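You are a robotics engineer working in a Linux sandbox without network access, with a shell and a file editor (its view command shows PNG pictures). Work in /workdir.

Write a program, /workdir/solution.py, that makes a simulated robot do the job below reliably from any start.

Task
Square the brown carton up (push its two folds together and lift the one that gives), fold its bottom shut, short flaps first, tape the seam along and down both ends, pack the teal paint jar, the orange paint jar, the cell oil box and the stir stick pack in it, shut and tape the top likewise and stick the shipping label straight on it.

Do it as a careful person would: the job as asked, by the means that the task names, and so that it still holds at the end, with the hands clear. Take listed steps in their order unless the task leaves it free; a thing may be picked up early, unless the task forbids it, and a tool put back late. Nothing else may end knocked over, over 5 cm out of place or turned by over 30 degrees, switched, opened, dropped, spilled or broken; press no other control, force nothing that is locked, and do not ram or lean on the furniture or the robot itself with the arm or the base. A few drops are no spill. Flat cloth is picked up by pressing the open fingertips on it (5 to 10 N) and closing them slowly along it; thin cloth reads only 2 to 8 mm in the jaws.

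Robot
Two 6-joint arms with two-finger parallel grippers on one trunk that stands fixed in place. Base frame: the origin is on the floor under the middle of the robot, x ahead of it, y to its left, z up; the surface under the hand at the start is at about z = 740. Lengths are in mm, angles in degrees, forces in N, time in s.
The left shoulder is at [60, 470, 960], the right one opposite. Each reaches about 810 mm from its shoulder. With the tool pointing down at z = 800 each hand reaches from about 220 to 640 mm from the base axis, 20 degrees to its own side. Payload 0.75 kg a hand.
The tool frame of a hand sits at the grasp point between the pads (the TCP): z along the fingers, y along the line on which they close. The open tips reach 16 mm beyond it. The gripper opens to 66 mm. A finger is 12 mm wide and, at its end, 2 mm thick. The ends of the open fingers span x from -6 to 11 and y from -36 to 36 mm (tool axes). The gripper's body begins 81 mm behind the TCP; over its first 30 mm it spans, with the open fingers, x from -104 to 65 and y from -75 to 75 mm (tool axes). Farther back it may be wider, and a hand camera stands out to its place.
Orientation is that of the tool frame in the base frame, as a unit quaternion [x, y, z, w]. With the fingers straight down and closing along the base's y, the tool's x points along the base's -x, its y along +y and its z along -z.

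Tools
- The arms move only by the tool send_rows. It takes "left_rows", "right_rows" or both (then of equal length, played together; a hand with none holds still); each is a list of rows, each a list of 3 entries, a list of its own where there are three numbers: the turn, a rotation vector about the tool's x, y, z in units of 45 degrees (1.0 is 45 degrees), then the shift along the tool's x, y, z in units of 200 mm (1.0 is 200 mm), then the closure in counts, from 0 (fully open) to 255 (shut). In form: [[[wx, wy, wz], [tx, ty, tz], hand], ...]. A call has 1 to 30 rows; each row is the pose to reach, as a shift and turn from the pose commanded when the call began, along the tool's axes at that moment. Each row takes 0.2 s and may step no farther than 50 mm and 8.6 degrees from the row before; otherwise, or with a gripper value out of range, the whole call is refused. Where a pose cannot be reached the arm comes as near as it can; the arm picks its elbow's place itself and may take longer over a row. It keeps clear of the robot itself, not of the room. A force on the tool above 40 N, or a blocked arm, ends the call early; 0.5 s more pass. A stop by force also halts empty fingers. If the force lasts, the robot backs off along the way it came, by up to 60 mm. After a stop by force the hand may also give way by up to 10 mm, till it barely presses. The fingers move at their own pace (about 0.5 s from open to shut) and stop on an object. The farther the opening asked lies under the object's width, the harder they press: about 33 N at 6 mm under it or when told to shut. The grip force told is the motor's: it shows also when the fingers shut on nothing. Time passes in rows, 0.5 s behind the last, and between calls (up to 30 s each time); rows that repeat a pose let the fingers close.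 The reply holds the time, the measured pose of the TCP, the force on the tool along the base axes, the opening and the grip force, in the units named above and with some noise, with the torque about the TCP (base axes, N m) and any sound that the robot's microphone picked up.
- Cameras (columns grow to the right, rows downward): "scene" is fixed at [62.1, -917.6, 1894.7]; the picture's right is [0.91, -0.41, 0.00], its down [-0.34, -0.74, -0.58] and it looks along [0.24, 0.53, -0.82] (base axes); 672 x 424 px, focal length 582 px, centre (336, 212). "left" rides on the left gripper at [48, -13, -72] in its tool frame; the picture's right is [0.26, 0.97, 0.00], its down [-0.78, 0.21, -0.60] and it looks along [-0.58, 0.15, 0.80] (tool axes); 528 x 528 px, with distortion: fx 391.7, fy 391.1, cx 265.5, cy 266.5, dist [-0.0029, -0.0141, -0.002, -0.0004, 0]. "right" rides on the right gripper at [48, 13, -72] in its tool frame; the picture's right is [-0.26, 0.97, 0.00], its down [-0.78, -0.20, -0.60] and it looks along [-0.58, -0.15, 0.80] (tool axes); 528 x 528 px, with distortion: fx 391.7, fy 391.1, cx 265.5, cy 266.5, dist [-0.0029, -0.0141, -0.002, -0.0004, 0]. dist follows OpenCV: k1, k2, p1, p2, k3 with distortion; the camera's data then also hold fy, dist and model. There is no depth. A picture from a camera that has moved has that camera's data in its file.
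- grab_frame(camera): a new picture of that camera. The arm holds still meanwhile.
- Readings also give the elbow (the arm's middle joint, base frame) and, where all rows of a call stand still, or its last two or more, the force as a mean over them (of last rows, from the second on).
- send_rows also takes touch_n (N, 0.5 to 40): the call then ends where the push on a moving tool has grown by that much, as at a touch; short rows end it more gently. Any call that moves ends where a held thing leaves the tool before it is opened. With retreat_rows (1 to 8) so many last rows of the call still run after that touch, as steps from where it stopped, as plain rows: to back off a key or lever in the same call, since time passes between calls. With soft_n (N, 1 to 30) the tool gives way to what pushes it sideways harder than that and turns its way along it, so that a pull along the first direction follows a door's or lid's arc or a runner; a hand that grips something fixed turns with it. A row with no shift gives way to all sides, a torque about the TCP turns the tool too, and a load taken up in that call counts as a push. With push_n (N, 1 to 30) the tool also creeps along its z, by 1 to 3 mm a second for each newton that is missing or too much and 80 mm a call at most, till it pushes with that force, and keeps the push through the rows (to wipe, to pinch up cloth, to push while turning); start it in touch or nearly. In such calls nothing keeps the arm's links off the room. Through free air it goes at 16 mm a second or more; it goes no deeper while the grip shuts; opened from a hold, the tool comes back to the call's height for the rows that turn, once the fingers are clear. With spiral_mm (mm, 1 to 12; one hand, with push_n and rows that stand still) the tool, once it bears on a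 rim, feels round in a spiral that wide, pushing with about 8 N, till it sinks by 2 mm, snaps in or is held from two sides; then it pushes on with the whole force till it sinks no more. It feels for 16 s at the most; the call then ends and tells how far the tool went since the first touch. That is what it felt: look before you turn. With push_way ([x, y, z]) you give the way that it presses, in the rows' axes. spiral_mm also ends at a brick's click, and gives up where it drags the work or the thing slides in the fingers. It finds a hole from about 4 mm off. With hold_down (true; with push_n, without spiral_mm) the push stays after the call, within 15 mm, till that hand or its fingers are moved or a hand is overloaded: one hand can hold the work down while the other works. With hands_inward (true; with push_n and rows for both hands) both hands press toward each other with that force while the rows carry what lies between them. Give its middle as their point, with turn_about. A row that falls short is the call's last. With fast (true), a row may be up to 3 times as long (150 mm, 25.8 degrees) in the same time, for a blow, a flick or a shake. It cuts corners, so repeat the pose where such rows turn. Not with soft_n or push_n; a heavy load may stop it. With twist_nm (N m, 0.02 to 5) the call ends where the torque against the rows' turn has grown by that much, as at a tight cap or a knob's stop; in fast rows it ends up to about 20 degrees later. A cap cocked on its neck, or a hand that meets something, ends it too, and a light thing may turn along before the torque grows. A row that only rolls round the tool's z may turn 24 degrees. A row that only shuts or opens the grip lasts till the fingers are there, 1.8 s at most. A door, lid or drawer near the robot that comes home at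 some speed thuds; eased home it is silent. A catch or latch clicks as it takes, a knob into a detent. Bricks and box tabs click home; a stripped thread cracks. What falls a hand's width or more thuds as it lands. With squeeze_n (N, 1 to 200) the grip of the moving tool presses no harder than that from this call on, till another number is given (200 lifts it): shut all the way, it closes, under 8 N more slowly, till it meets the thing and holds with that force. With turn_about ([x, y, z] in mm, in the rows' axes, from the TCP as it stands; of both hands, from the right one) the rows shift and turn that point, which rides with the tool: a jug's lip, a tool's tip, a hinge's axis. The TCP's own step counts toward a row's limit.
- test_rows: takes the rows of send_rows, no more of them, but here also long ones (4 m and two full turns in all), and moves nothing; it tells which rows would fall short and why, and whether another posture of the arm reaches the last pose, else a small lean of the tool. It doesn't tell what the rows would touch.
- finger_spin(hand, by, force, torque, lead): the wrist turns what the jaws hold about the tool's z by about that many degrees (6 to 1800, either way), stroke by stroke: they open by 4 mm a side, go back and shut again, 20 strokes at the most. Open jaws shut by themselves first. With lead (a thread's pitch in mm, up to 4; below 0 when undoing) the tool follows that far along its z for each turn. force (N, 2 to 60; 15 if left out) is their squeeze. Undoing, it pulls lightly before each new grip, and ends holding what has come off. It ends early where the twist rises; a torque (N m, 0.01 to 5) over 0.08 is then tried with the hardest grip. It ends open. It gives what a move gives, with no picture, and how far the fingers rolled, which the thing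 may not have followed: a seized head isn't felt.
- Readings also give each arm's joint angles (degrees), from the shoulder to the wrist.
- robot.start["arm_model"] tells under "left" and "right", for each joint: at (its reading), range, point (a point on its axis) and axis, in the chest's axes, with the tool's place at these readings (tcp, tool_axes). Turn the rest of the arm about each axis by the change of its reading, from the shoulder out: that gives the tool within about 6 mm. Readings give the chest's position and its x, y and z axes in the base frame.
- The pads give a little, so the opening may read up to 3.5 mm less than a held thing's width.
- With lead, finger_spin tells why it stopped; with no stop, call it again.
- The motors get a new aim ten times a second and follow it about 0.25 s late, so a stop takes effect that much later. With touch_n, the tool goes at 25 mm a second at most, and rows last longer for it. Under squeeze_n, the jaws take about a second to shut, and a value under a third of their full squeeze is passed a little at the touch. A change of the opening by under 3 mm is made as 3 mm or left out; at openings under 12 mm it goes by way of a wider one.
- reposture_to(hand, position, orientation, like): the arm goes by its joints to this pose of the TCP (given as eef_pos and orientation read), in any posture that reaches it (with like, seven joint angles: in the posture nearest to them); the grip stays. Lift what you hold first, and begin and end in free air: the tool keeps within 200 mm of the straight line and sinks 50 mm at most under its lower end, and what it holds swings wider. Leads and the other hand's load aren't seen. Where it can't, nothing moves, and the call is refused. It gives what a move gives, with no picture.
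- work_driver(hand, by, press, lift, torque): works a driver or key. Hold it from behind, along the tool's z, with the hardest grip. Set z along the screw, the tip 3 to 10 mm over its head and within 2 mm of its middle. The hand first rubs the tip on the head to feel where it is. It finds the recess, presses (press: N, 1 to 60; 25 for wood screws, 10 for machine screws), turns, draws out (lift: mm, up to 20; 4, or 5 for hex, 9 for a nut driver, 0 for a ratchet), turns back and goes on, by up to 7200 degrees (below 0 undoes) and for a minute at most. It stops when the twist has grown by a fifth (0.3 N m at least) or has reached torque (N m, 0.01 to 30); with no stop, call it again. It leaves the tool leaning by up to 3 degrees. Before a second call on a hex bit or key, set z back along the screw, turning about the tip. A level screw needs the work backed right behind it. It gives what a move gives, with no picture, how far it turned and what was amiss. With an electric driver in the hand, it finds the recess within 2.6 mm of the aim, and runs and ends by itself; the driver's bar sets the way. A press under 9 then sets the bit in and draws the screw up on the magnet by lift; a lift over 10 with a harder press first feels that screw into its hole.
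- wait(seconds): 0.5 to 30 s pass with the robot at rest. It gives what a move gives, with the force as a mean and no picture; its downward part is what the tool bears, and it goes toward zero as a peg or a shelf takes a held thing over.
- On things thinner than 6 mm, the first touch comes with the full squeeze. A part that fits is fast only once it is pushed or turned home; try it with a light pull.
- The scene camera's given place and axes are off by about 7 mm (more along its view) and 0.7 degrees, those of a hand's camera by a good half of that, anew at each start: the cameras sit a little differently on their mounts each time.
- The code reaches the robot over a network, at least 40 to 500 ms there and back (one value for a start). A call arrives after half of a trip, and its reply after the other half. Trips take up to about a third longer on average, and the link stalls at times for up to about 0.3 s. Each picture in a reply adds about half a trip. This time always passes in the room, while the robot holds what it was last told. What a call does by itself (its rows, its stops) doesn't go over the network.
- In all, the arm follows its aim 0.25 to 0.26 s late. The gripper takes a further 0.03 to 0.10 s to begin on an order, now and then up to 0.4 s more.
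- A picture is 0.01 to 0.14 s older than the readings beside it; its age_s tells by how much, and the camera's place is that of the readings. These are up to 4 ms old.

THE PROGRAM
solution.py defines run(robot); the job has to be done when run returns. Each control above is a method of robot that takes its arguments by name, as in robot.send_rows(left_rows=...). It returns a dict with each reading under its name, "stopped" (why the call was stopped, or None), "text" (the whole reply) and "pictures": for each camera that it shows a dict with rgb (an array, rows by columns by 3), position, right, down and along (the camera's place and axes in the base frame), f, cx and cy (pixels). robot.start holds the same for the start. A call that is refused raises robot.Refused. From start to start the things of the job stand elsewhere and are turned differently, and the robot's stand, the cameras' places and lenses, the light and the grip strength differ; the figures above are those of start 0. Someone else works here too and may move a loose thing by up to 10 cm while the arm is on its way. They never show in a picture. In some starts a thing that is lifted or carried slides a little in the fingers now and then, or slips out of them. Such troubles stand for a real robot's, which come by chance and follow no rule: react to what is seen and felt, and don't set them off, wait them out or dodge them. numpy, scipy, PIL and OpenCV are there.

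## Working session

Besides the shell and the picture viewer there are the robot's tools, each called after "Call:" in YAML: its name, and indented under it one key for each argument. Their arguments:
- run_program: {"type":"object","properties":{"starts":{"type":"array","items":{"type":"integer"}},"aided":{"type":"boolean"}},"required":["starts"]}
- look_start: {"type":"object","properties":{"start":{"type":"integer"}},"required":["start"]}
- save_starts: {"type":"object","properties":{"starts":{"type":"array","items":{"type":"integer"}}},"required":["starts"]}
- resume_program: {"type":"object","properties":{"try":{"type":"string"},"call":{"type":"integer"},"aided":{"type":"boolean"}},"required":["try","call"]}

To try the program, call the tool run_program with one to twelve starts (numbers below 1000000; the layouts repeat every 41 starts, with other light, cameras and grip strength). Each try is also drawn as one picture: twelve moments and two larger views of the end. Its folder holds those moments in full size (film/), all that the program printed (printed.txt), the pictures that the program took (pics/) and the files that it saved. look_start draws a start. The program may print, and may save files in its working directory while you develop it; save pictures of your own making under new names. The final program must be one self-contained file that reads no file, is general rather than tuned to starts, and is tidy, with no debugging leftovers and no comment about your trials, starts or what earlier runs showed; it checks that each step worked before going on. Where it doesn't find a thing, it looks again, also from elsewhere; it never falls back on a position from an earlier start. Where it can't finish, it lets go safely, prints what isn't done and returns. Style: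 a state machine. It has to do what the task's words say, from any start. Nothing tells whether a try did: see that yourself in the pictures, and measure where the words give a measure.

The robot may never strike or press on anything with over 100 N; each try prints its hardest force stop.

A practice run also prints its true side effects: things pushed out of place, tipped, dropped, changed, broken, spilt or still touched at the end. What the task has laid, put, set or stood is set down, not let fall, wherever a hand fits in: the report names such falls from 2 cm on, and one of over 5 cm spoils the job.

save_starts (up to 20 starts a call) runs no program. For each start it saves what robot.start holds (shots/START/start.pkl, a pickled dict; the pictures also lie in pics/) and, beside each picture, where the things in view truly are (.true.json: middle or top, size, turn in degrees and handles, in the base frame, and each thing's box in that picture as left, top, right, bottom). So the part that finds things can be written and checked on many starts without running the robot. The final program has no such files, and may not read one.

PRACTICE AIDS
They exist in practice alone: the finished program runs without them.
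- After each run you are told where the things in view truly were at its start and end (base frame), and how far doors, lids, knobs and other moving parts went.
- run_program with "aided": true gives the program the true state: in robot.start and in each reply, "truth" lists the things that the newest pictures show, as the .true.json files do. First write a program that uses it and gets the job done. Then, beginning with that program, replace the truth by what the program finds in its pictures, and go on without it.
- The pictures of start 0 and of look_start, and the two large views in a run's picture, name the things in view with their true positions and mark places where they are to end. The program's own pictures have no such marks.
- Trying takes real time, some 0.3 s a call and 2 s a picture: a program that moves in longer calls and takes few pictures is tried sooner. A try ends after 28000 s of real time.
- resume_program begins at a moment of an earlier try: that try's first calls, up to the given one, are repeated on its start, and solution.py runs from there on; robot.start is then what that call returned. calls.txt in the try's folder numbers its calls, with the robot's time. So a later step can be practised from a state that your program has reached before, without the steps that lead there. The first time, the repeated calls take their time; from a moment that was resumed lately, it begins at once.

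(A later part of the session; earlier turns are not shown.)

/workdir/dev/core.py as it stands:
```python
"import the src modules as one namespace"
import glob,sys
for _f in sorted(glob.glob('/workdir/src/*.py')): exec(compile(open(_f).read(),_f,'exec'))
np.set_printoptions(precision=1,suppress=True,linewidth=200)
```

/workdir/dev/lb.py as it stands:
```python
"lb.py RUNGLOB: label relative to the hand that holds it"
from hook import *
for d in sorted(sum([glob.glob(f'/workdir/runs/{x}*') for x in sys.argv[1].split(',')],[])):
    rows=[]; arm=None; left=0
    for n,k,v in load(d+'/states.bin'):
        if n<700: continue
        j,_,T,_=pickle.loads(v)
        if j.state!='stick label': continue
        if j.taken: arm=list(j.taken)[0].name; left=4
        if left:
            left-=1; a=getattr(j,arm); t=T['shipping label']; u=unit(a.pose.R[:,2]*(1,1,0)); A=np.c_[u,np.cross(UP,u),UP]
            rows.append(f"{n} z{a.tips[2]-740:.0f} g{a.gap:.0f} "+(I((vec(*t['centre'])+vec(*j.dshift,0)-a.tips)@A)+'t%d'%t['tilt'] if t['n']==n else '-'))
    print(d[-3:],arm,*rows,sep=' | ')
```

```bash
cd /workdir && cat src/50_model.py src/65_job.py src/76_pack.py
```

```text
# ---------------------------------------------------------------- the carton

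LONG, SHORT, WALL, FLAP, CARD = 210.0, 150.0, 101.0, 75.0, 3.5
HALF_LONG, HALF_SHORT = LONG / 2 + CARD, SHORT / 2 + CARD
SEAM = 140          # the seam's azimuth in which the gun can run along it
STAND_Y = -220      # as far right as the left hand can work
RELAY = 208         # where, along the seam, goods pass from hand to hand
NEAR, FAR = RIGHT, LEFT = -1, 1


class Box:
    """The standing carton. s runs along its seam toward the robot's left, n
    across it away from the robot, and h up from the top of its shut flaps."""

    def __init__(self, x, y, seam, top):
        self.seam, self.top = seam, top
        self.centre = vec(x, y, top)
        self.along, self.across = heading(seam), heading(seam - 90)
        self.block = Block(frame((x, y, seam)),
                           vec(HALF_LONG, HALF_SHORT, top - TABLE))

    def at(self, s, n, h):
        return self.centre + s * self.along + n * self.across + h * UP

    def aim(self, off_seam, dip, roll=0):
        return aim(self.seam + off_seam, dip, roll)

    def on_short(self, end, angle, radius, n=0.0):
        """A point just outside the short flap that is folded by an angle."""
        inward = radius * sin(angle) - 5 * cos(angle)
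        return self.at(end * (LONG / 2 + 2 - inward), n,
                       radius * cos(angle) + 4 * sin(angle) - 5)

    def on_long(self, side, angle, radius, s=0.0):
        inward = radius * sin(angle) - 5 * cos(angle)
        return self.at(s, side * (SHORT / 2 + 2 - inward),
                       radius * cos(angle) + 2 * sin(angle) - 2)


ON_FLAPS, ON_BOTTOM = TABLE + 178.8, TABLE + 106.5      # heights of its top


# A good's size is its length, its width in the jaws and its height. The jaws
# take it so far ahead of its middle, at a dip, and come to a place in the carton
# (s, n, height over the table) that leaves it out of the short flaps' way. The
# hand fits in there at FITTING_DIP, facing the nearer long wall.
Good = namedtuple("Good", "name colour size round ahead dip place")
GOODS = (
    Good("teal paint jar", TEAL, (54, 54, 42), True, 0, 68, (-15, 42, 18)),
    Good("orange paint jar", ORANGE, (54, 54, 42), True, 0, 68, (-15, -28, 18)),
    Good("cell oil box", PURPLE, (75, 40, 36), False, 0, 68, (-4, -33, 50)),
    Good("stir stick pack", YELLOW, (105, 40, 26), False, 40, 86, (41, 50, 37)))
FITTING_DIP = 68


def cuboid(length, width, low, high):
    return np.array(list(product((-length / 2, length / 2),
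                                 (-width / 2, width / 2), (low, high))))


def drum(diameter, low, high):
    return np.array([diameter / 2 * heading(angle) + z * UP
                     for angle in range(0, 360, 15) for z in (low, high)])


def good_shape(good, foot):
    length, width, height = good.size
    parts = ([drum(50, 0, 31), drum(width, 31, height)] if good.round
             else [cuboid(length, width, 0, height)])
    return Shape(good.name, good.colour, 1 if good.round else 180,
                 lambda: [part + foot * UP for part in parts])


def lying_tube(skew):
    rise = SHORT * vec(cos(skew), 0, sin(skew))
    return [np.vstack([base, base + rise]) - (SHORT / 2, 0, 0)
            for base in (cuboid(LONG + 3 + 4 * sin(skew), WALL, 0, 6),
                         cuboid(LONG - 5 + 12 * sin(skew), WALL + 2 * FLAP, 0, 6))]


def standing_tube(top, left, right):
    """The carton with its upper short flaps at two angles. Its values are its
    skew and the angles of the long flaps."""
    def flap(az, half, width, angle, hinge):
        plate = cuboid(CARD, width, 0, FLAP) @ rot_y(-angle).T
        return (plate + (half + CARD / 2, 0, top - TABLE - hinge)) @ rot_z(az).T

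    def parts(skew, near, far):
        return [part + np.outer(part[:, 1], (sin(skew), cos(skew) - 1, 0))
                for part in (
                    cuboid(2 * HALF_LONG, 2 * HALF_SHORT, 1, top - TABLE - 5),
                    flap(90, SHORT / 2, LONG, near, 3),
                    flap(-90, SHORT / 2, LONG, far, 3),
                    flap(0, LONG / 2, SHORT - 4, left, 7),
                    flap(180, LONG / 2, SHORT - 4, right, 7))]

    return Shape("carton", BROWN, 180, parts)


ALL_UP, SHORTS_DOWN = (0, 0, 0, 0), (0, 0, 88, 88)
SPRUNG, ALL_DOWN = (45, 45, 88, 88), (88, 88, 90, 90)

FLAT_HALF = vec((LONG + SHORT) / 2, WALL / 2 + FLAP)
BOARD_TOP, FLAT_TOP, HANDLE_HEIGHT, LABEL_HEIGHT = 8, 12, 37, 75
FLAT = Shape("flat carton", BROWN, 180, lambda: lying_tube(2))
LYING = Shape("opened carton", BROWN, 360, lying_tube)
BOARD = Shape("order board", BROWN, 180,
              lambda longer: [cuboid(195 + longer, 195 - longer, 0, BOARD_TOP)])
LABEL = Shape("label", WHITE, 180,
              lambda: [cuboid(114, 76, LABEL_HEIGHT - .5, LABEL_HEIGHT)])
STUCK = Shape("label on the carton", WHITE, 180,
              lambda: [cuboid(114, 76, 106, 106.5)])
GUN = Shape("tape gun", RED, 360, lambda: [cuboid(128, 18, 23, 51) + (3, 0, 0),
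                                           drum(72, 62, 63) + (126, 27, 0)])


# ---------------------------------------------------------------- the job

OVERVIEW = {"left": (48, 70), "right": (-18, 18, 48)}
SURE = .42          # the quality from which on a fit counts
Taken = namedtuple("Taken", "above grasp gap")


def check_grip(arm, name, width):
    require(width / 3 < arm.gap < width + 8, f"the {name} is not held")


class Job:
    """What is known of the work, and the moves that all steps share."""

    def __init__(self, robot):
        self.rig = Rig(robot)
        self.left, self.right = self.rig.arms
        self.seen = {}              # each thing's last values, by its name
        self.heaps = []
        self.spot = None            # where the carton is shut and taped
        self.turn_y = None          # where it is turned over, clear of the gun
        self.box = None
        self.flaps = ALL_UP
        self.taken = {}             # where each hand took what it holds
        self.doubted = np.zeros(2)  # where a thing was last missed
        self.board_home = None

    def swing(self, arm, posture):
        for stop in route(arm, posture, self.heaps):
            self.rig.swing(**{arm.name: stop})

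    def enter(self, arm, *options, enough=15):
        """Swing to the start of the best of some lists of poses; return it."""
        poses, posture = choose(arm, options, enough)
        self.swing(arm, posture)
        return poses

    def park(self, *arms):
        for arm in arms:
            if np.abs(arm.goal - PARK).max() > 1:
                self.swing(arm, PARK)

    def grasp(self, arm, above, **options):
        """Shut the hand, which has come down from the posture above."""
        self.rig.grip(arm, SHUT, **options)
        self.taken[arm] = Taken(above, arm.target, arm.gap)

    def put_back(self, arm):
        """Return what a hand holds to where it was taken."""
        above, grasp, _ = self.taken[arm]
        self.swing(arm, above)
        self.rig.go(arm, grasp.raised(55), mm=15)
        arm.carry()
        self.rig.go(arm, grasp, mm=8)
        del self.taken[arm]
        self.rig.grip(arm, OPEN, squeeze_n=200)
        self.rig.go(arm, arm.forward(above), mm=20)

    def watch(self, arm, point, distance, *azimuths):
        """Take a picture with the point a little above the fingertips."""
        def facing(axes):
            camera = Pose(np.zeros(3), axes).then(arm.mount)
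            sight = camera.R @ unit((0, -.22, 1))
            return [Pose(point - distance * sight - camera.p, axes)]

        arm.grip = OPEN
        self.enter(arm, *[facing(aim(az, dip))
                          for az in azimuths or [azimuth(point - arm.shoulder)]
                          for dip in (80, 70, 60, 50, 90)])
        return self.rig.look(arm)

    def overview(self, *arms):
        """Pictures of the table from high up, and from the scene camera."""
        views = []
        for arm in arms:
            arm.grip = OPEN
            for waist in OVERVIEW[arm.name]:
                self.swing(arm, vec(waist, -17, 90, 0, 106, 0))
                views.append(self.rig.look(arm))
            self.park(arm)
        return views + [self.rig.look()]

    def locate(self, shape, guess, *arms, distance=430, others=()):
        """Find a thing near a guess or near others, and failing that anywhere."""
        middle = np.vstack(placed(shape, guess)).mean(0)
        arms = list(filter(None, arms))
        views = [self.watch(arm, middle, distance) for arm in arms]
        views.append(self.rig.look())
        found = best_of(fit(shape, start, views) for start in (guess, *others))
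        if found.quality < .6:
            found = best_of([found, search(shape, views, *guess[3:], near=guess)])
        if found.quality < SURE:
            found = search(shape, self.overview(*arms), *guess[3:])
        require(found.quality >= SURE, f"the {shape.name} is not to be seen")
        values = self.seen[shape.name] = found.values
        values[2] = guess[2] + wrap(values[2] - guess[2], shape.period)
        return values

    def find_again(self, shape, *arms, **options):
        return self.locate(shape, self.seen[shape.name], *arms, **options)

    def confirm(self, shape, *arms, within=12):
        """Make sure, without moving, that a thing is still where it was. A
        doubt that a proper look has already cleared does not count again."""
        values = self.seen[shape.name]
        found = fit(shape, values, [self.rig.look(arm) for arm in arms], 20, 99)
        if found.quality > .3 and norm((found.values - values)[:2]) < within:
            return found.values
        if norm(values[:2] - self.doubted) < 5:
            return values
        self.doubted = values[:2].copy()
        raise Trouble(f"the {shape.name} seems to have moved")

    def stands(self, box):
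        self.box = box
        self.heaps = [(box.at(0, 0, FLAP * cos(min(self.flaps))), 135)]
        return box

    def find_box(self, *arms):
        """Look at the standing carton and return its long flaps' angles. As an
        open tube it may be askew; it is then taken as it will stand when
        squared up from its far wall."""
        box = self.box
        place = *box.centre[:2], box.seam, 0
        x, y, seam, skew, *flaps = self.locate(
            standing_tube(box.top, *self.flaps[2:]), place + self.flaps[:2],
            *arms or self.rig.arms,
            others=[place + ALL_DOWN[:2]] if self.flaps == SPRUNG else [])
        centre = vec(x, y, 0)
        if self.flaps == ALL_UP and box.top == ON_FLAPS:
            centre -= rot_z(seam) @ vec(sin(skew), cos(skew) - 1, 0) * SHORT / 2
        self.stands(Box(*centre[:2], seam, box.top))
        return flaps

    def confirm_box(self, *arms):
        self.confirm(standing_tube(self.box.top, *self.flaps[2:]), *arms, None)


def survey(job):
    """Find all things, and choose where to work."""
    views = job.overview(job.left, job.right)

    def find(shape, *values, near=None):
        found = search(shape, views, *values, near=near)
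        for arm, y in ((job.right, -600), (job.right, -250), (job.left, 50)):
            if found.quality < SURE:
                views.append(job.watch(arm, vec(470, y, TABLE), 430))
                job.park(arm)
                found = search(shape, views, *values, near=near)
        require(found.quality >= SURE, f"the {shape.name} is not to be seen")
        job.seen[shape.name] = found.values
        return found.values

    goods = [find(good_shape(good, BOARD_TOP)) for good in GOODS]
    job.board_home = find(BOARD, 0, near=(*np.median(goods, axis=0)[:2], goods[3][2]))
    label, flat, gun = find(LABEL), find(FLAT), find(GUN)
    label[2] = wrap(label[2], 180)
    feeder = frame(label).shifted(15 * heading(label[2]))
    roll = frame(gun).shifted(rot_z(gun[2]) @ ROLL)
    for arm in job.rig.arms:
        arm.obstacles = [PLATFORM, Block(feeder, vec(72, 59, LABEL_HEIGHT)),
                         Block(roll, vec(50, 50, 63))]
    if slits(views, flat, 30) > slits(views, flat, -30):
        flat[2] -= 180
    job.spot = vec(np.clip(table_edge(views) + 122, 350, 415),
                   np.clip(label[1], -140, -120), TABLE)
    job.turn_y = np.clip(roll.p[1] + 335, STAND_Y, -130)



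# ---------------------------------------------------------------- packing

def roll_over(job):
    """Carry the carton to its stand between the fingertips of both hands, which
    press on its end walls, and roll it over there."""
    place_box(job, spot_for(job), 40, 10)
    rig, left, right, box = job.rig, job.left, job.right, job.box
    place = stand_for(job, ON_BOTTOM, job.turn_y)
    depth, gap, seam = 69, 44, place.seam
    steep, flat = 64, 11        # in between, the tips' corners do not grip
    start = box.at(0, 0, -depth)
    low, high, end = (vec(*place.centre[:2], z)
                      for z in (start[2], TABLE + 155, TABLE + depth))

    def hand(arm, twist, centre, seam, dip, roll=0, out=0):
        az = seam if arm is right else seam + 180
        middle = centre - (HALF_LONG - 1 + out) * heading(az)
        level = tips_at(middle, aim(az, 0, twist + arm.side * roll))
        return level.turned(aim(az, dip) @ aim(az, 0).T,
                            middle + (gap / 2 + 1) * UP)

    def course(sense):
        return ([(start + up * UP, box.seam, steep, 0, 16) for up in (70, 0)]
                + [(start + up * UP, box.seam, steep) for up in (0, 14)]
                + [((start + low) / 2 + 14 * UP, (box.seam + seam) / 2, steep),
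                   (low + 10 * UP, seam, 55), (low, seam, 45), (low, seam, flat)]
                + [(high, seam, 0, sense * roll) for roll in (0, 60, 120, 180)]
                + [(end + up * UP, seam, flat, 180) for up in (12, -2)])

    def easiest(arm, sense):
        return max([(margin, twist) for twist in (90, -90)
                    for margin, _ in branches(arm, [
                        hand(arm, twist, *key) for key in course(sense)])],
                   default=(-1, 90))

    rated = {sense: [easiest(arm, sense) for arm in rig.arms]
             for sense in (1, -1)}
    sense = max(rated, key=lambda sense: min(rated[sense]))
    keys = course(sense)

    def both(*keys):
        return [[hand(arm, twist, *key) for key in keys]
                for arm, (_, twist) in zip(rig.arms, rated[sense])]

    def squeeze(key, force=10, mm=12):
        inward = force * heading(key[1])
        rig.move(*both(key), relax=False, push={left: -inward, right: inward},
                 mm=mm, deg=5)
        require(norm(left.pose.p - right.pose.p)
                > norm(left.target.p - right.target.p) - 13,
                "the carton slipped from between the hands")

    left.grip = right.grip = closure(gap)
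    for arm, poses in zip(rig.arms, both(*keys)):
        job.enter(arm, poses)
    job.confirm_box(left, right)
    rig.move(*both(keys[1]), mm=20)
    rig.settle(left, right)
    squeeze(keys[2], force=3, mm=5)
    for key in keys[2:-2]:
        squeeze(key)
    job.flaps = ALL_UP
    job.stands(place)
    for key in keys[-2:]:
        squeeze(key)
    rig.move(*both((end, seam, flat, 180, 8)), mm=5)
    rig.move(*both((end + 40 * UP, seam, 20, 180, 14),
                   (end + 130 * UP, seam, 25, 180, 35)))


def turn_over(job):
    if job.box.top == ON_FLAPS:
        roll_over(job)
    require(max(job.find_box()) < 20, "the carton does not stand open")


def holding(good, foot, axes):
    """The pose with the fingertips well below the top of a good."""
    depth = min(20, good.size[2] - 10)
    middle = foot + (good.size[2] - depth / 2) * UP
    return tips_at(middle - depth / 2 * axes[:, 2] / axes[2, 2], axes)


def sides(good, thing):
    """The azimuths in which the fingers can point to take a good."""
    if good.round:
        return range(5, 360, 30)
    return azimuth(thing.R[:, 0]) + vec(0, 180)


def footing(job, good):
    """The height of what a good stands on."""
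    place = frame(job.seen[BOARD.name]).local(frame(job.seen[good.name]).p)
    return BOARD_TOP if np.abs(place).max() < 100 else 0


def pick(job, arm, good, ways):
    """Take a good. ways(its pose) gives the options, each a list of poses from
    above the grasp on; the chosen one is returned."""
    rig, foot = job.rig, footing(job, good)
    shape = good_shape(good, foot)
    thing = frame(job.find_again(shape, arm, distance=300), foot)
    arm.grip = closure(good.size[1] + 18)
    poses, above = job.enter(arm, *ways(thing))[1:], arm.goal
    rig.reach(arm, poses[0].raised(45), mm=20)
    seen = frame(job.confirm(shape, arm, within=8), foot)
    poses[0] = poses[0].shifted(seen.p - thing.p)
    require(rig.track(**{arm.name: [poses[0].raised(up) for up in (28, 14, 0)]},
                      limit=20), f"the fingers met the {good.name}")
    job.grasp(arm, above, squeeze_n=14)
    check_grip(arm, good.name, good.size[1])
    arm.carry(1, outline=[(x * good.size[0], 0, 45) for x in (-.5, .5)])
    return poses


def bring(job, arm, good, way, mm=20):
    job.rig.go(arm, way, mm=mm)
    check_grip(arm, good.name, good.size[1])


def release(job, arm, good, place):
    rig = job.rig
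    bring(job, arm, good, place.raised(22), mm=12)
    rig.settle(arm)
    rig.track(**{arm.name: [place.raised(10)]})
    rig.go(arm, place, mm=5, relax=False)
    arm.carry()
    del job.taken[arm]
    rig.grip(arm, closure(good.size[1] + 9), squeeze_n=200)
    rig.go(arm, place.raised(30), mm=10, relax=False)


def crowding(job, good, box):
    """How much room the hand lacks between a good and the carton."""
    return max(0, RELAY - (frame(job.seen[good.name]).p - box.centre) @ box.along)


def pass_on(job, good):
    """The left hand sets a good down beside the carton."""
    left, box = job.left, job.box
    relay = box.at(RELAY, 0, TABLE - box.top)

    def ways(thing):
        require(crowding(job, good, box) < 20,
                f"the {good.name} is too close to the carton")
        return [[grasp.raised(90), grasp, grasp.raised(55), put.raised(63), put]
                for dip in (80, 70, 90, 60) for roll in (0, 180)
                for az in sides(good, thing)
                for grasp in [holding(good, thing.p, aim(az, dip, roll))]
                for put in [holding(good, relay, box.aim(-90, dip, roll))]]

    poses = pick(job, left, good, ways)
    bring(job, left, good, poses[1], mm=12)
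    bring(job, left, good, poses[2])
    release(job, left, good, poses[3])
    job.seen[good.name] = vec(*relay[:2], box.seam - 90)
    job.rig.go(left, poses[3].shifted(40 * box.along + 110 * UP))
    job.park(left)


def stow(job, good):
    """The right hand puts a good from beside the carton into it."""
    right, box = job.right, job.box
    s, n, height = good.place
    facing, high = -90 * np.sign(n), 246 - good.size[2]
    put = holding(good, box.at(s, n, TABLE + height - box.top),
                  rot_z(box.seam + facing) @ rot_y(FITTING_DIP - good.dip)
                  @ rot_x(max(0, s / 3.5)) @ aim(0, good.dip))
    over = put.shifted((high - height) * UP - (s * box.along + n * box.across) / 3)

    def ways(thing):
        az = min(sides(good, thing),
                 key=lambda az: abs(wrap(az - box.seam + 90)))
        grasp = holding(good, thing.p + good.ahead * heading(az), aim(az, good.dip))
        lifted = Pose(grasp.p + high * UP, aim(az, FITTING_DIP))
        between = Pose((lifted.p + over.p) / 2, box.aim(facing / 2 - 45, FITTING_DIP))
        return [[lifted, grasp, lifted, between, over, put.raised(75), put]]

    poses = pick(job, right, good, ways)
    bring(job, right, good, poses[0].raised(20), mm=8)
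    bring(job, right, good, poses[1:4])
    bring(job, right, good, poses[4], mm=14)
    release(job, right, good, put)
    job.rig.go(right, over)


def pack(job, good):
    job.find_again(good_shape(good, footing(job, good)), job.left, distance=300)
    stand = stand_for(job, ON_BOTTOM)
    x, y, top = stand.at(-crowding(job, good, stand), 0, 0)
    place_box(job, Box(x, y, stand.seam, top), 18, 12)
    pass_on(job, good)
    stow(job, good)
```

```bash
cd /workdir && python3 dev/lb.py 129 2>&1 | tail -12; cat dev/hook.py; grep -n '== ' runs/129_start105/log.txt | tail -8
```

```text
100 | left | 850 z97 g0 [38 18 -6]t15 | 851 z186 g0 [31 17 -22]t34 | 852 z191 g0 [30 15 -24]t35 | 853 z189 g0 [31 16 -24]t34 | 856 z112 g0 [38 17 0]t3 | 857 z115 g9 [36 17 -4]t3 | 858 z175 g10 [89 27 -70]t1
101 | left | 925 z99 g0 [27 34 -6]t18 | 926 z189 g0 [20 33 -20]t31 | 927 z191 g0 [19 28 -24]t34 | 928 z190 g0 [20 28 -25]t35 | 931 z113 g0 [26 33 1]t7 | 932 z116 g9 [25 33 -4]t8 | 933 z174 g10 [63 47 -69]t1
103 | left | 817 z97 g0 [39 15 -6]t15 | 818 z186 g0 [31 15 -23]t35 | 819 z190 g0 [32 13 -22]t35 | 820 z190 g0 [31 13 -22]t35 | 823 z114 g0 [39 16 -2]t2 | 824 z116 g9 [37 16 -5]t3 | 825 z175 g10 [91 24 -69]t2
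105 | left | 846 z99 g0 [35 26 -7]t17 | 847 z186 g0 [29 26 -21]t33 | 848 z190 g0 [28 23 -24]t34 | 849 z190 g0 [28 23 -25]t34 | 852 z114 g0 [35 26 -1]t5 | 853 z115 g8 [34 26 -3]t7 | 854 z175 g10 [24 25 -29]t35
108 | left | 848 z99 g0 [30 32 -6]t18 | 849 z188 g0 [23 31 -19]t31 | 850 z190 g0 [24 28 -24]t34 | 851 z190 g0 [24 28 -24]t34 | 854 z113 g0 [31 33 1]t8 | 855 z116 g10 [29 33 -4]t6 | 856 z176 g10 [72 48 -71]t0
110 | left | 886 z98 g0 [38 14 -6]t16 | 887 z186 g0 [31 13 -23]t35 | 888 z192 g0 [31 10 -24]t35 | 889 z191 g0 [31 11 -24]t34 | 892 z112 g0 [38 13 -1]t2 | 893 z115 g9 [38 13 -4]t2 | 894 z174 g10 [83 24 -69]t1
111 | left | 882 z99 g0 [39 16 -7]t16 | 883 z188 g0 [32 16 -24]t34 | 884 z190 g0 [32 14 -24]t35 | 887 z114 g0 [39 17 -2]t3 | 888 z115 g10 [38 16 -4]t3 | 889 z174 g10 [91 26 -68]t3
t91 | left | 935 z97 g0 [27 34 -4]t17 | 936 z188 g0 [22 32 -19]t31 | 937 z191 g0 [22 30 -24]t35 | 938 z191 g0 [22 30 -23]t34 | 941 z113 g0 [29 35 1]t8 | 942 z115 g9 [27 34 -3]t6 | 943 z174 g10 [66 52 -68]t3
t96 | None
t98 | left | 855 z98 g0 [38 16 -7]t16 | 856 z187 g0 [31 16 -23]t34 | 857 z191 g0 [30 13 -25]t35 | 858 z189 g0 [30 14 -25]t35 | 861 z113 g0 [38 16 -1]t3 | 862 z116 g9 [36 17 -5]t4 | 863 z173 g10 [90 27 -68]t3
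"dev only: logging, truth, resume"
import sys,glob,json,pickle,os; sys.path.insert(0,'/workdir/dev')
from core import *
import core
class D: yaw=0; n=0; T={}; verbose=True; log={}; job=None; moved=()
def P(*a):
    with open('log.txt','a') as f: print(*a,file=f)
def I(v): return '['+' '.join('%d'%round(x) for x in v)+']'
def key(r): return (r.get('t'),tuple(r['left_eef_pos']),tuple(r['right_eef_pos']))
def truth(r):
    for t in r.get('truth') or []:
        if not t.get('fixed'):
            t['fixed']=1
            for k in('centre','top'):
                if k in t: t[k]=list(rot_z(D.yaw)@t[k])
            if 'yaw' in t: t['yaw']+=D.yaw
        t['n']=D.n; D.T[t['name'].replace('brown carton ','')]=t
def angles(full=False):
    T={n:t for n,t in D.T.items() if t['n']==D.n}
    g=lambda n:('%d'%T[n]['now'] if n in T else '-')
    w=[T[n]['now'] if n!='back wall' else 180-T[n]['now'] for n in ('left wall','right wall','back wall') if n in T]
    o='W'+('%d'%w[0] if w else '-')
    for e in ('bottom','top')[:1+(full or getattr(D,'top',False))]:
        s=','.join(g(f'{a} {e} flap') for a in ('left','right','front','back'))
        if s.strip('0,-'): o+=' '+e[0].upper()+':'+s
    if 'inside' in T and (full or getattr(D,'inside',False)): o+=' in'+I(T['inside']['top']+[T['inside']['yaw']])
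    return o
class Proxy:
    def __init__(s,robot): s._r=robot; s.start=robot.start; s.Refused=robot.Refused
    def __getattr__(s,name):
        f=getattr(s._r,name)
        def call(**kw):
            r=f(**kw)
            if name=='test_rows': return r
            D.n+=1; truth(r)
            if name=='grab_frame':
                c=kw['camera']; pic=r['pictures'][c]; D.last=f'L{D.n:03d}_{c}'
            if r.get('heard'): P('    heard',D.n,r['heard'])
            if 'out of reach' in r.get('text',''): P('    SHORT',D.n,[l[:200] for l in r['text'].split('\n') if 'out of reach' in l])
            if r.get('stopped'): P('    STOPPED',D.n,r['stopped'][:100])
            return r
        return call
Rig.__getstate__=lambda s:{k:v for k,v in s.__dict__.items() if k not in('robot','reply')}
def save(rig):
    D.log[key(rig.reply)]=pickle.dumps((D.job,D.n,D.T,{k:v for k,v in rig.reply.items() if k!='pictures'}))
    with open('states.bin','ab') as f: pickle.dump((D.n,key(rig.reply),D.log[key(rig.reply)]),f)
def load(f):
    out=[]
    with open(f,'rb') as fh:
        while True:
            try: out.append(pickle.load(fh))
            except Exception: return out
def wrapm(name,after):
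    f=getattr(Rig,name)
    def g(s,*a,**k):
        try: r=f(s,*a,**k); return r
        finally: after(s,a,locals().get('r'))
    setattr(Rig,name,g)
def dry(): return getattr(D,"dry",False)
def after_play(s,a,r):
    save(s); D.played=D.n
    if D.verbose: P(f'#{D.n}',' '.join(f"{m.name[0]} {I(m.tips)} e{I(m.tips-m.target.at((0,0,16)))} F{I(m.force)} g{m.gap:.0f}" for m in a[0]),angles())
def after_look(s,a,v):
    if v is None: return
    cv2.imwrite(D.last+'.png',v.rgb[:,:,::-1]); d=dict(v.__dict__); d.pop('rgb'); d['arm']=v.arm and v.arm.name; d['truth']=[t for t in D.T.values() if t['n']==D.n]; d['arms']=[(m.q,m.gap) for m in s.arms]; d['state']=getattr(D.job,'state',None)
    pickle.dump(d,open(D.last+'.pkl','wb'))
wrapm('play',after_play); wrapm('wait',lambda s,a,r:save(s)); wrapm('look',after_look)
class Holder: pass
def begin(robot,make=None):
    "the job object: new, or restored from the moment that is resumed"
    px=Proxy(robot); r=robot.start
    if r['t']>0:
        best=(1e9,None,None); k0=key(r)
        for f in sorted(glob.glob('/workdir/runs/*/states.bin'),reverse=True)[:80]:
            for n,k,v in load(f):
                d=abs(k[0]-k0[0])*2+np.abs(vec(*k[1],*k[2])-vec(*k0[1],*k0[2])).sum()
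                if d<best[0]-1e-6 or (f==best[1] and abs(d-best[0])<1e-6): best=(d,f,v)
            if best[0]<1e-6: break
        D.job,D.n,D.T,_=pickle.loads(best[2])
        px.start=dict(r,pictures=pickle.load(open('/workdir/shots/0/start.pkl','rb'))['pictures'])
        if not isinstance(D.job,Job):
            old=D.job.rig; D.job=Job(px); D.job.rig=old; D.job.left,D.job.right=old.arms
        for k,v in Job(px).__dict__.items(): D.job.__dict__.setdefault(k,v)
        for a in D.job.rig.arms:
            for k,v in Arm(a.name).__dict__.items(): a.__dict__.setdefault(k,v)
        D.job.rig.robot=px; D.job.rig.take(r); P('resumed from',best[1],D.n,'dist %.1f'%best[0])
    elif make: D.job=make(px)
    else: D.job=Job(px)
    truth(r); return D.job
def view(f):
    "a saved look"
    f=f[:-4] if f[-4]=='.' else f; v=View.__new__(View); v.__dict__.update(pickle.load(open(f+'.pkl','rb'))); v.rgb=np.ascontiguousarray(cv2.imread(f+'.png')[:,:,::-1]); v.file=f
    if hasattr(v,'dist'): v.rgb=cv2.undistort(v.rgb,v.lens,v.dist)
    v.arm=v.arm and Arm(v.arm)
    if hasattr(v,'mount'):
        v.told=v.mount
        if v.arm: v.model=Arm(v.arm.name); v.model.mount=v.mount
    return v
core.P=P
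def _print(*a):
    import traceback; e=sys.exc_info()[2]
    P('! TROUBLE',D.n,*a,[f.filename.split('/')[-1][:2]+':%d'%f.lineno for f in traceback.extract_tb(e) if 'src' in f.filename][1:5] if e else '')
core.print=_print
def tlook(job):
    v=D.verbose; job.rig.look(); return D.T
def wall_angle():
    c=[(t['n'],t['now'] if n!='back wall' else 180-t['now']) for n,t in D.T.items() if n in('left wall','right wall','back wall')]
    return max(c)[1]
def parts(): P('    ',{k.replace(' wall',''):I(v['centre']) for k,v in D.T.items() if 'wall' in k and v['n']>=D.n-1})
def flaps(e='bottom'): return [D.T[f'{a} {e} flap']['now'] for a in ('left','right','front','back')]
def gunlog():
    j=D.job; t=D.T.get('red tape gun'); R=j.right
    if not t or t['n']!=D.n or not R.held: return ''
    hd=rot_z(D.yaw)@vec(*t['handles'][0]); d=unit(vec(*t['centre'])-hd); G0=R.pose.R@GRIP.R.T
    gz=unit(G0[:,2]-d*(d@G0[:,2])); G=np.c_[d,np.cross(gz,d),gz]@rot_z(-10.2); r=hd+G@ROLLER; b=j.box; A=np.c_[b.along,b.across,UP]
    return ' roller'+I((r-b.centre)@A)+' e%.0f'%np.degrees(np.arctan2(-G[2,0],-G[:,0]@b.along))+' turn%s'%rotvec(G0.T@G)[1:].round(1)+' bite'+I((R.pose.p-hd)@G)+' F'+I(R.force@A)+' g%.1f'%R.gap
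def after_play2(s,a,r):
    if getattr(D,'gun',0): P(f'#{D.n}',gunlog(),' '.join(f"{m.name[0]} e{I((m.tips-m.target.at((0,0,16)))@np.c_[D.job.box.along,D.job.box.across,UP])}" for m in a[0]),angles())
wrapm('play',after_play2)
def why(arm,poses):
    m=Arm.margin; Arm.margin=lambda s,q:0
    qs=[(arm.postures(p) or [np.zeros(6)])[0] for p in poses]; Arm.margin=m
    for k in range(6): P('!',arm.name[0],'q%d'%(k+1),I(np.array(qs)[:,k]))
core.why=why
def goodslog():
    b=D.job.box; P('   ',[(g.name[:4],I((vec(*t['centre'])-b.centre)@np.c_[b.along,b.across]),t['foot_top_z'][0],t['tilt'],round(t['yaw'])) for g in GOODS for t in [D.T[g.name]] if t['n']>D.n-3 and t['centre'][1]<30],angles())

def true_values(shape,v):
    n=shape.name; T=D.T
    try:
        if n in('flat carton','opened carton'):
            t=T['inside']; return [*(vec(*t['top'])+rot_z(t['yaw'])@vec(75,44.5,0))[:2],t['yaw'],wall_angle()][:len(v)]
        if n=='carton':
            t=T['inside']; assert t['n']>D.n-6; W=wall_angle(); u=heading(t['yaw']); bot=D.job.box.top>TABLE+150; nn=np.cross(UP,u)*(1 if bot else -1)
            c=vec(*t['top'])+75*cos(W)*u+75*(sin(W)-1)*nn
            return [*c[:2],t['yaw']]
        t=T[{'label':'shipping label','tape gun':'red tape gun'}.get(n,n)]
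        return [*(t['handles'][0] if 'gun' in n else t['centre'])[:2],t['yaw']+90*('oil' in n or 'label' in n)]
    except Exception: return None
def versus(shape,v):
    t=true_values(shape,v)
    if t is None: return ''
    d=vec(*v[:len(t)])-t; d[2]=wrap(d[2],90 if shape is BOARD else shape.period); d[:2]-=getattr(D.job,'dshift',0); return 'd'+I(d)
fit0=core.fit
def fit1(*a,**k): r=fit0(*a,**k); D.q.append(r.quality); return r
core.fit=fit1; D.q=[]
def wrapj(name):
    f=getattr(Job,name)
    def g(j,shape,*a,**k):
        D.q=[]; r=None
        try: r=f(j,shape,*a,**k); return r
        finally: P(f'  {name[:3]} #{D.n}',shape.name[:6],'q'+','.join('%d'%(100*q) for q in D.q),*(() if r is None else (I(r),versus(shape,r),angles(True).split(' in')[0] if shape.name=='carton' and name=='locate' else '')))
    setattr(Job,name,g)
wrapj('locate'); wrapj('confirm')
adj0=core.adjust
def adj1(v):
    r=adj0(v)
    P('  cal agree %.2f sd %.2f'%(r[2],r[1][[9,10,27,28]].max()),'level',levelling(r[3])[2:5].round(1)); return r
core.adjust=adj1
def steps(job,first,last=None):
    s=first; tr=Counter()
    while s:
        job.state=s; save(job.rig); P(f'== {s} @{getattr(D,"played",D.n)}'); nxt=step(job,s,tr)
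        if s=='survey' and D.T and nxt not in(s,None):
            sh=[FLAT,BOARD,LABEL]+[good_shape(g,8) for g in GOODS]; job.dshift=np.mean([job.seen[x.name][:2]-true_values(x,[0]*3)[:2] for x in sh],0); P('  shift',I(job.dshift),'spot',I(job.spot))
        if s.startswith(('pack','fold top s')) and D.T and not dry(): job.rig.look(job.right); goodslog()
        if s==last or tr[s]>=getattr(D,'tries',9): break
        s=nxt
    if not s: let_go(job)
    job.rig.wait(); P('END',D.n)
def looks(run,n,k=3,back=5):
    import re
    return [view(f) for f in [f for f in sorted(glob.glob(f'/workdir/runs/{run}*/L*.png')) if n-back<=int(re.search(r'L(\d+)',f)[1])<=n][-k:]]
def overlay(V,shape,val,out='/workdir/dev/a.png',scale=1):
    ims=[]
    for v in V:
        im=v.rgb[:,:,::-1].copy(); parts=placed(shape,val); w,_=outline(v,parts)
        for p in v.pixels(w@np.vstack(parts)): cv2.circle(im,tuple(np.rint(p*8).astype(int)),6,(0,255,0),-1,shift=3)
        ims.append(cv2.resize(im,None,fx=scale*528/im.shape[0],fy=scale*528/im.shape[0],interpolation=cv2.INTER_AREA))
    cv2.imwrite(out,np.hstack(ims))

ra0=core.roll_along
sg0=core.sight_gun
def sg1(job):
    D.q=[]; g=None
    try: g=sg0(job); return g
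    finally:
        b=job.box; A=np.c_[b.along,b.across,UP]
        P('   sight',D.n,'q'+','.join('%d'%(100*q) for q in D.q),*(() if g is None else ('tilt %.1f'%rotvec(g.R@GRIP.R.T)[1],I(g.p-GRIP.p),'roller',I((job.right.pose.at(g.local(ROLLER))-b.centre-vec(*getattr(job,'dshift',(0,0)),0))@A))),'true',gunlog()[:45])
core.sight_gun=sg1
def ra1(job,grip,way):
    ra0(job,grip,way)
    if len(way)>1: P('   gun',D.n,gunlog(),angles())
core.roll_along=ra1
525:== fold top short flaps @600
606:== fold top long flaps @686
629:== tape top @713
723:== stick label @799
751:== stick label @831
771:== press label @854
784:== press label @871
796:== press label @887
```

```bash
cd /workdir && (time python3 dev/dry2.py) 2>&1 | tail -50
```

```text
0 x357 c602 p161  
1 x350 c584 p158  
2 x350 c600 p161  
3 x411 c602 p161  
4 x402 c599 p161 squeeze49:rgun=16 roll_over68:rgun=16 
5 x357 c603 p164  
6 x350 c575 p157 open_cart105:rgun=19 
7 x350 c567 p154  
8 x350 c582 p158  
9 x357 c610 p164  
10 x360 c601 p166 open_cart105:rgun=12 squeeze49:rgun=8 roll_over68:rgun=9 roll_over69:rgun=13 
11 x357 c584 p158  
12 x354 c590 p158  
13 x402 c602 p161 squeeze49:rgun=8 roll_over68:rgun=9 roll_over69:rgun=14 
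14 x350 c590 p158  
15 x350 c593 p163 open_cart105:rgun=6 press_fol54:rgun=19 
16 x350 c592 p161  
17 x354 c603 p164  
18 x402 c602 p161  
19 x351 c600 p161  
20 x411 c602 p161 roll_over69:lgoods=4 
21 x360 c575 p157  
22 x381 c585 p160 squeeze49:rgun=9 roll_over68:rgun=9 
23 x354 c592 p161  
24 x357 c614 p167  
25 x360 c610 p164 squeeze49:rgun=8 roll_over68:rgun=9 
26 x360 c600 p161  
27 x354 c600 p161  
28 x405 c593 p163 open_cart105:rgun=17 press_fol54:rgun=20 roll_over68:rgun=20 
29 x411 c591 p158  
30 x415 c608 p164 open_cart105:rgun=8 roll_over68:rgun=15 
31 x369 c620 p165  
32 x354 c603 p166 open_cart105:rgun=6 press_fol54:rgun=19 
33 x350 c620 p167  
34 x351 c639 p171  
35 x369 c576 p157  
36 x354 c592 p164 open_cart105:rgun=11 squeeze49:rgun=18 roll_over68:rgun=17 roll_over69:rgun=15 
37 x369 c576 p157  
38 x402 c592 p161 squeeze49:rgun=14 roll_over68:rgun=15 
39 x363 c575 p157  
40 x369 c593 p161  

real	2m18.505s
user	4m28.493s
sys	0m0.063s
```

```bash
cd /workdir; sed -n 751,772p runs/129_start105/log.txt | cut -c1-170
```

```text
== stick label @831
#832 l [231 25 1074] e[0 4 -1] F[-3 7 -3] g66 W89 T:94,95,90,90
#834 r [208 -269 1108] e[0 -2 -2] F[0 1 -5] g66 W89 T:94,95,90,90
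  loc #836 carton q81 [353 -165 140 -1 88 88]  W89 T:94,95,90,90
#837 r [374 -466 1112] e[1 0 -4] F[1 1 3] g66 W89 T:94,95,90,90
#838 l [439 82 964] e[-2 0 -1] F[0 0 3] g66 W89 T:94,95,90,90
  loc #840 label q83 [548 4 0] d[0 0 0] 
#841 l [472 2 874] e[0 2 1] F[2 -1 3] g24 W89 B:-,-,90,- T:94,95,90,90
#842 l [476 0 815] e[-1 0 1] F[-4 5 4] g24 W89 B:-,-,90,- T:94,95,90,90
  con #843 label q21 [548 4 0] d[0 0 0] 
#844 l [505 0 815] e[-1 -1 2] F[-6 6 4] g24 W89 B:-,-,90,- T:94,95,90,90
#845 l [506 -2 817] e[-1 -3 4] F[-9 8 8] g2 W89 B:-,-,90,- T:94,95,90,90
#846 l [497 3 839] e[0 2 0] F[6 -6 -7] g0 W89 B:-,-,90,- T:94,95,90,90
#847 l [476 3 926] e[-1 2 -2] F[4 -6 -6] g0 W89 B:-,-,90,- T:94,95,90,90
#848 l [349 -125 930] e[-1 1 1] F[-5 7 3] g0 W89 B:-,-,90,- T:94,95,90,90
#849 l [350 -126 930] e[0 0 1] F[-4 8 2] g0 W89 B:-,-,90,- T:94,95,90,90
  con #851 carton q55 [352 -162 141 -2 88 88]  
#852 l [340 -116 854] e[1 0 2] F[1 -2 4] g0 W89 B:-,-,90,- T:94,95,90,90
#853 l [339 -117 855] e[1 0 4] F[-3 5 10] g8 W89 B:-,-,90,- T:94,95,90,90
#854 l [307 -73 915] e[-2 0 0] F[5 -7 -5] g10 W89 B:-,-,90,- T:94,95,90,90
== press label @854
#855 l [375 466 1118] e[1 1 2] F[4 -1 0] g10 W89 T:-,95,90,90
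```

```bash
cd /workdir && cat dev/dry2.py | head -80; cat src/68_room.py
```

```text
#!/usr/bin/env python3
# usage: dry2.py [-u STATE] layouts... : kinematic run of the whole state machine with ideal vision; prints failures and small clearances
import os; os.environ['OMP_NUM_THREADS']=os.environ['OPENBLAS_NUM_THREADS']='1'
import sys,json,pickle,traceback; sys.path.insert(0,'/workdir/dev')
from core import *
import core
import layouts
SITES=json.load(open('/workdir/dev/sites.json')); R0=pickle.load(open('/workdir/shots/0/start.pkl','rb'))
class G: pass
class Fake:
    class Refused(Exception): pass
    def __init__(s): s.start=R0; s.r=dict(R0,stopped=None,heard=None,text='')
    def send_rows(s,**kw):
        G.calls+=1
        for a in G.job.rig.arms:
            h=a.name; q=a.goal; p=a.forward(q)
            s.r[h+'_eef_pos']=p.p.tolist(); s.r[h+'_orientation']=Rotation.from_matrix(p.R).as_quat().tolist(); s.r[h+'_joint angles']=np.insert(q,2,0).tolist(); s.r[h+'_ft_force']=[0,0,0]; s.r[h+'_finger_gap']=66*(1-a.grip/255)
        return s.r
    def reposture_to(s,**kw): return s.r
    def wait(s,**kw): return s.r
def note(k,v,lim):
    if v<lim:
        fr=[x for x in traceback.extract_stack() if '/src/7' in x.filename or '/src/68' in x.filename]
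        k=(f'{fr[-1].name[:9]}{fr[-1].lineno}' if fr else G.state,k); G.low[k]=min(G.low.get(k,99),v)
def boxdist(pts,pose,lo,hi):
    l=pose.local(pts); return np.maximum(vec(*lo)-l,l-vec(*hi)).max(1).min()
DENSE=np.vstack([HAND_POINTS,[(x,y,z) for x in(-22,22) for y in(-37,0,37) for z in(-81,-111)],[(-65,y,-81) for y in(-25,25)]]); DENSE=DENSE[DENSE[:,2]<0]
def points(a,q):
    g=33*(1-a.grip/255)+2; ax,pt,tool=a.links(q)
    return tool.at(np.vstack([DENSE,[(0,y*(g+t),z) for y in(-1,1) for z,t in((16,0),(-30,14))],*a.held])),np.linspace(pt[2],pt[3],6)
def gundist(p): return min(boxdist(p,frame(G.job.seen['tape gun']),*b) for b in(((-61,-12,0),(77,12,51)),((85,-28,0),(177,78,63)),((177,-47,0),(248,25,63))))
GUNS=json.load(open('/workdir/dev/guns.json'))
play0=Rig.play
def play(s,paths,*a,**k):
    j=G.job
    for i in range(len(next(iter(paths.values())))):
        P={m:points(m,paths[m][i] if m in paths else m.goal) for m in s.arms}
        (pl,fl),(pr,fr)=P.values(); d=lambda a,b:norm(a[:,None]-b,axis=2).min()
        note('arms',min(d(pl,pr),d(pl,fr)-30,d(fl,pr)-30),14)
        for m in paths:
            p=P[m][0]; n=m.name[0]
            note(n+'plat',PLATFORM.clearance(p),6); note(n+'table',p[:len(DENSE),2].min()-TABLE,6)
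            note(n+'joint',m.margin(paths[m][i]),3.5); note(n+'elbow',paths[m][i][2]-CRANK,14)
            if 'label' not in G.state: note(n+'label',boxdist(p,frame(j.seen['label']),(-57,-59,0),(86,59,76)),8)
            if not any(w in G.state for w in('pack','clear','top','label','restore')): note(n+'goods',boxdist(p,frame(j.seen[BOARD.name]),(-88,-88,0),(88,88,50)),4)
            if not any(w in G.state for w in('tape',)): note(n+'gun',gundist(p),20)
    if j.box and 'tape' not in G.state: note('boxgun',j.box.block.clearance(frame(j.seen['tape gun'],37).at(GUN_OUTLINE)),20)
    return play0(s,paths,*a,**k)
Rig.play=play; Rig.look=lambda s,arm=None:setattr(G,'pics',G.pics+1)
core.fit=lambda shape,guess,views,*a:Fit(1+(shape.name=='carton' and 'tape' in G.state and guess[-1]>80 and any(f.line.startswith('require(min') for f in traceback.extract_stack())),np.array(guess,float))
core.feel_table=lambda rig,arm,pose:(rig.go(arm,pose),pose)[1]; core.start_fold=lambda rig,a,b,u:(rig.move(a,b),rig.move(a.shifted(12*u),b.shifted(8*UP-12*u)))
core.require=lambda ok,msg:None
core.shows_tape=lambda *a:True; core.table_edge=lambda v:G.edge; core.slits=lambda v,f,a:-a
core.search=lambda shape,views,*v,**k:Fit(1,G.true[shape.name].copy())
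core.from_above=lambda views,colour,places:np.ones(np.shape(places)[:-1])
loc0=Job.locate
def loc(j,shape,guess,*a,**k):
    if os.environ.get('V') and G.state=='bring carton': G.path+=' '+str(np.rint(guess).astype(int))
    return loc0(j,shape,guess,*a,**k)
Job.locate=loc
def one(s):
    G.path=str(np.rint(SITES[s]['flat']).astype(int)) if os.environ.get('V') else ''
    T=layouts.layout(s); S=SITES[s]; G.edge=max(S['e']+12,228); G.calls=G.pics=0; G.low={}
    t=T.get('red tape gun') or dict(handles=[[358,-620,777]],yaw=0)
    G.true={'flat carton':vec(*S['flat']),'order board':vec(*S['board'],5),'label':vec(*S['label']),'tape gun':vec(*GUNS.get(str(s),[G.edge+130,min(-540,placed(FLAT,vec(*S['flat']))[1][:,1].min()-205),0]))}
    for g,p in zip(GOODS,((-50,55),(50,55),(-65,-45),(38,-45))): G.true[g.name]=vec(*frame(S['board']).at((*p,0))[:2],S['board'][2]+90*('oil' in g.name))
    j=G.job=Job(Fake()); j.seen=dict(G.true); err=''
    for a in j.rig.arms: a.goal=a.q=PARK; a.sent=a.command(PARK)
    G.state='survey'
    while G.state and G.state!=UNTIL:
        try: STATES[G.state].action(j)
        except Exception as e: err=f'FAIL {G.state}: {e!r} '+str([(f.filename.split('/')[-1][:2],f.lineno) for f in traceback.extract_tb(e.__traceback__)][1:4]); break
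        G.state=STATES[G.state].then
    return f'{s} x{j.spot[0]:.0f} c{G.calls} p{G.pics} '+' '.join(f"{a}:{b}={v:.0f}" for (a,b),v in G.low.items())+' '+err+G.path
if __name__=='__main__':
    a=sys.argv[1:]; UNTIL=None
    if a[:1]==['-u']: UNTIL=a[1]; a=a[2:]
    import multiprocessing as mp
    with mp.Pool(2) as p:
        for l in p.imap(one,[int(x) for x in a] or range(41)): print(l,flush=True)

# ---------------------------------------------------------------- making room

def sliding(arm, track):
    """The options to run the fingertips along points, at slopes that grip."""
    az = azimuth(np.mean(track, axis=0) - arm.shoulder)
    points = [track[0] + 100 * UP, *track, track[-1] + 100 * UP]
    return [[tips_at(point, aim(az, dip, roll)) for point in points]
            for dip, roll in ((88, 0), (79, 0), (49, 90), (49, -90))]


def track_of(local, old, new):
    """The way of a point on a thing that goes from old values to new ones."""
    return [frame(values).at(local) for values in np.linspace(old, new, 5)]


def slide(job, tracks, force=19):
    """Press fingertips on a loose thing and take it along, {arm: points}."""
    rig = job.rig
    ways = {}
    for arm, track in tracks.items():
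        arm.grip = SHUT
        ways[arm] = job.enter(arm, *sliding(arm, track), enough=8)

    def all_go(part, drag=None, **options):
        push = {arm: force * (drag * heading(azimuth(track[-1] - track[0])) - UP)
                for arm, track in tracks.items() if drag is not None}
        rig.move(**{arm.name: part(way) for arm, way in ways.items()},
                 push=push, **options)

    all_go(lambda way: way[1].raised(12), mm=20)
    rig.settle(*ways, within=3)
    all_go(lambda way: way[1], 0, mm=6, relax=False)
    all_go(lambda way: way[1], .2, relax=False)
    all_go(lambda way: way[2:-1], .42, mm=12, relax=False)
    all_go(lambda way: way[-2], 0, relax=False)
    all_go(lambda way: way[-1], mm=20)


def shift(job, local, old, new):
    """Slide a thing with the hand that reaches, or else a part of the way.
    Returns its new values."""
    track = track_of(local, old, new)
    margins = {arm: ease(arm, *sliding(arm, track)[:2]) for arm in job.rig.arms}
    idle, arm = sorted(margins, key=margins.get)
    if margins[arm] < 5 and norm((new - old)[:2]) > 30:
        return shift(job, local, old, old + .7 * (new - old))
    job.park(idle)
    slide(job, {arm: track})
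    return new


def slide_box(job, place):
    """Slide the shut carton to a place; to turn it, with a hand on each long
    flap and no farther right than they both reach."""
    old, new = (vec(*box.centre[:2], box.seam) for box in (job.box, place))
    height = place.top - TABLE
    turning = abs(new[2] - old[2]) > 5
    if turning:
        new[1] = max(new[1], STAND_Y + 40)
    if turning and old[1] > STAND_Y:
        slide(job, {job.left: track_of((80, -22, height), old, new),
                    job.right: track_of((-80, 22, height), old, new)}, 13)
    else:
        new = shift(job, (0, 0, height), old, vec(*new[:2], old[2]))
    job.stands(Box(*new, place.top))


def move_board(job, goal, local):
    """Slide the order board to a place, by a point on it."""
    for _ in range(5):
        board = job.seen[BOARD.name]
        if norm(goal - board[:2]) < 16:
            return
        guess = shift(job, (*local[:2], BOARD_TOP), board, vec(*goal, *board[2:]))
        job.park(job.right)
        job.locate(BOARD, guess, job.left)
    raise Trouble("the order board does not follow the fingers")


def clear_space(job):
    """Slide the order board out of the way of the work. It stays straight if
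    it is taken at its centre of weight, which lies toward the jars."""
    board = job.seen[BOARD.name]
    jars = np.mean([frame(job.seen[good.name]).p for good in GOODS if good.round], 0)
    move_board(job, vec(board[0], max(board[1], job.turn_y + 380)),
               16 * unit(frame(board).local(jars)))
    for good in GOODS:
        job.seen[good.name][:2] += (job.seen[BOARD.name] - board)[:2]


def surroundings(job):
    """Points on the rims of what the flat carton has to keep clear of."""
    def rim(shape, middle, length, width):
        corners = cuboid(length, width, 0, 0)[[0, 2, 6, 4, 0]] + (*middle, 0)
        return frame(job.seen[shape.name]).at(
            np.vstack(np.linspace(corners[:-1], corners[1:], 8)))

    return np.vstack([rim(LABEL, (15, 0), 144, 118), rim(BOARD, (0, 0), 200, 200),
                      rim(GUN, (93, 17), 350, 180),
                      np.linspace((200, -600, 0), (200, 100, 0), 30)])


def two_tracks(job, old, new):
    """The ways of both hands' fingertips that turn the flat carton, with the
    left hand as far from the goods as it reaches."""
    left, right = job.rig.arms
    points = [vec(s, w, FLAT_TOP) for s in range(-150, 151, 30)
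              for w in range(-90, 91, 30)]
    for point in sorted(points, key=lambda p: np.max(track_of(p, old, new), 0)[1]):
        track = track_of(point, old, new)
        if ease(left, *sliding(left, track)) > 7:
            other = point - 170 * unit(point * (1, 1, 0) - (1, 0, 0))
            return {left: track, right: track_of(other, old, new)}
    return None


def bring_flat(job):
    """Slide the flat carton to where both hands can open it."""
    left, right = job.rig.arms
    home = vec(job.spot[0], STAND_Y - 5, -90)
    places = [home[:2] + (dx, dy) for dx in range(-15, 150, 15)
              for dy in range(-150, 60, 15)]
    things = surroundings(job)

    def overlap(values):
        outside = np.abs(frame(values).local(things)[:, :2]) - FLAT_HALF
        return max(0, 8 - outside.max(1).min())

    def best_place(flat, yaw, caution):
        return min((vec(*place, yaw) for place in places),
                   key=lambda new: norm((new - home) * (1, 1, 4)) + caution * sum(
                       map(overlap, np.linspace(flat, new, 5)[1:])))

    def next_slide(flat):
        """Turn it if both hands reach. If there is no getting on with room to
        spare, it may brush past its neighbours."""
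        askew = np.clip(flat[2] - home[2], -45, 45)
        for caution in (3, 1.5, .8, .4):
            new = best_place(flat, flat[2] - askew, caution)
            tracks = abs(askew) > 5 and two_tracks(job, flat, new)
            if tracks:
                return new, tracks
            new = best_place(flat, flat[2], caution)
            if norm(new - flat) > 12:
                break
        job.park(left)
        return new, {right: track_of((0, 0, FLAT_TOP), flat, new)}

    for _ in range(8):
        flat = job.find_again(FLAT, left, right, distance=480)
        flat[2] = home[2] + wrap(flat[2] - home[2])
        off = flat - home
        if (abs(off[2]) < 18 and off[0] < 70 and overlap(flat) < 6
                and ease(left, *blocking_ways(left, flat)) > 10
                and ease(right, *pushing_ways(flat)) > 6):
            return
        new, tracks = next_slide(flat)
        slide(job, tracks)
        job.seen[FLAT.name] = new
    raise Trouble("the flat carton cannot be brought within reach")


def restore_board(job):
    """Slide the order board back, after the carton if that is in its way."""
    home, box = job.board_home, job.box
    board = job.find_again(BOARD, job.left)
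    if norm((board - home)[:2]) < 25:
        return
    overlap = box.centre[1] + 150 - placed(BOARD, home)[0][:, 1].min()
    if overlap > 10:
        carton = vec(*box.centre[:2], box.seam)
        shift(job, (0, 0, box.top - TABLE), carton, carton - (0, overlap, 0))
        job.stands(Box(carton[0], carton[1] - overlap, box.seam, box.top))
    move_board(job, home[:2], (0, 0))
```

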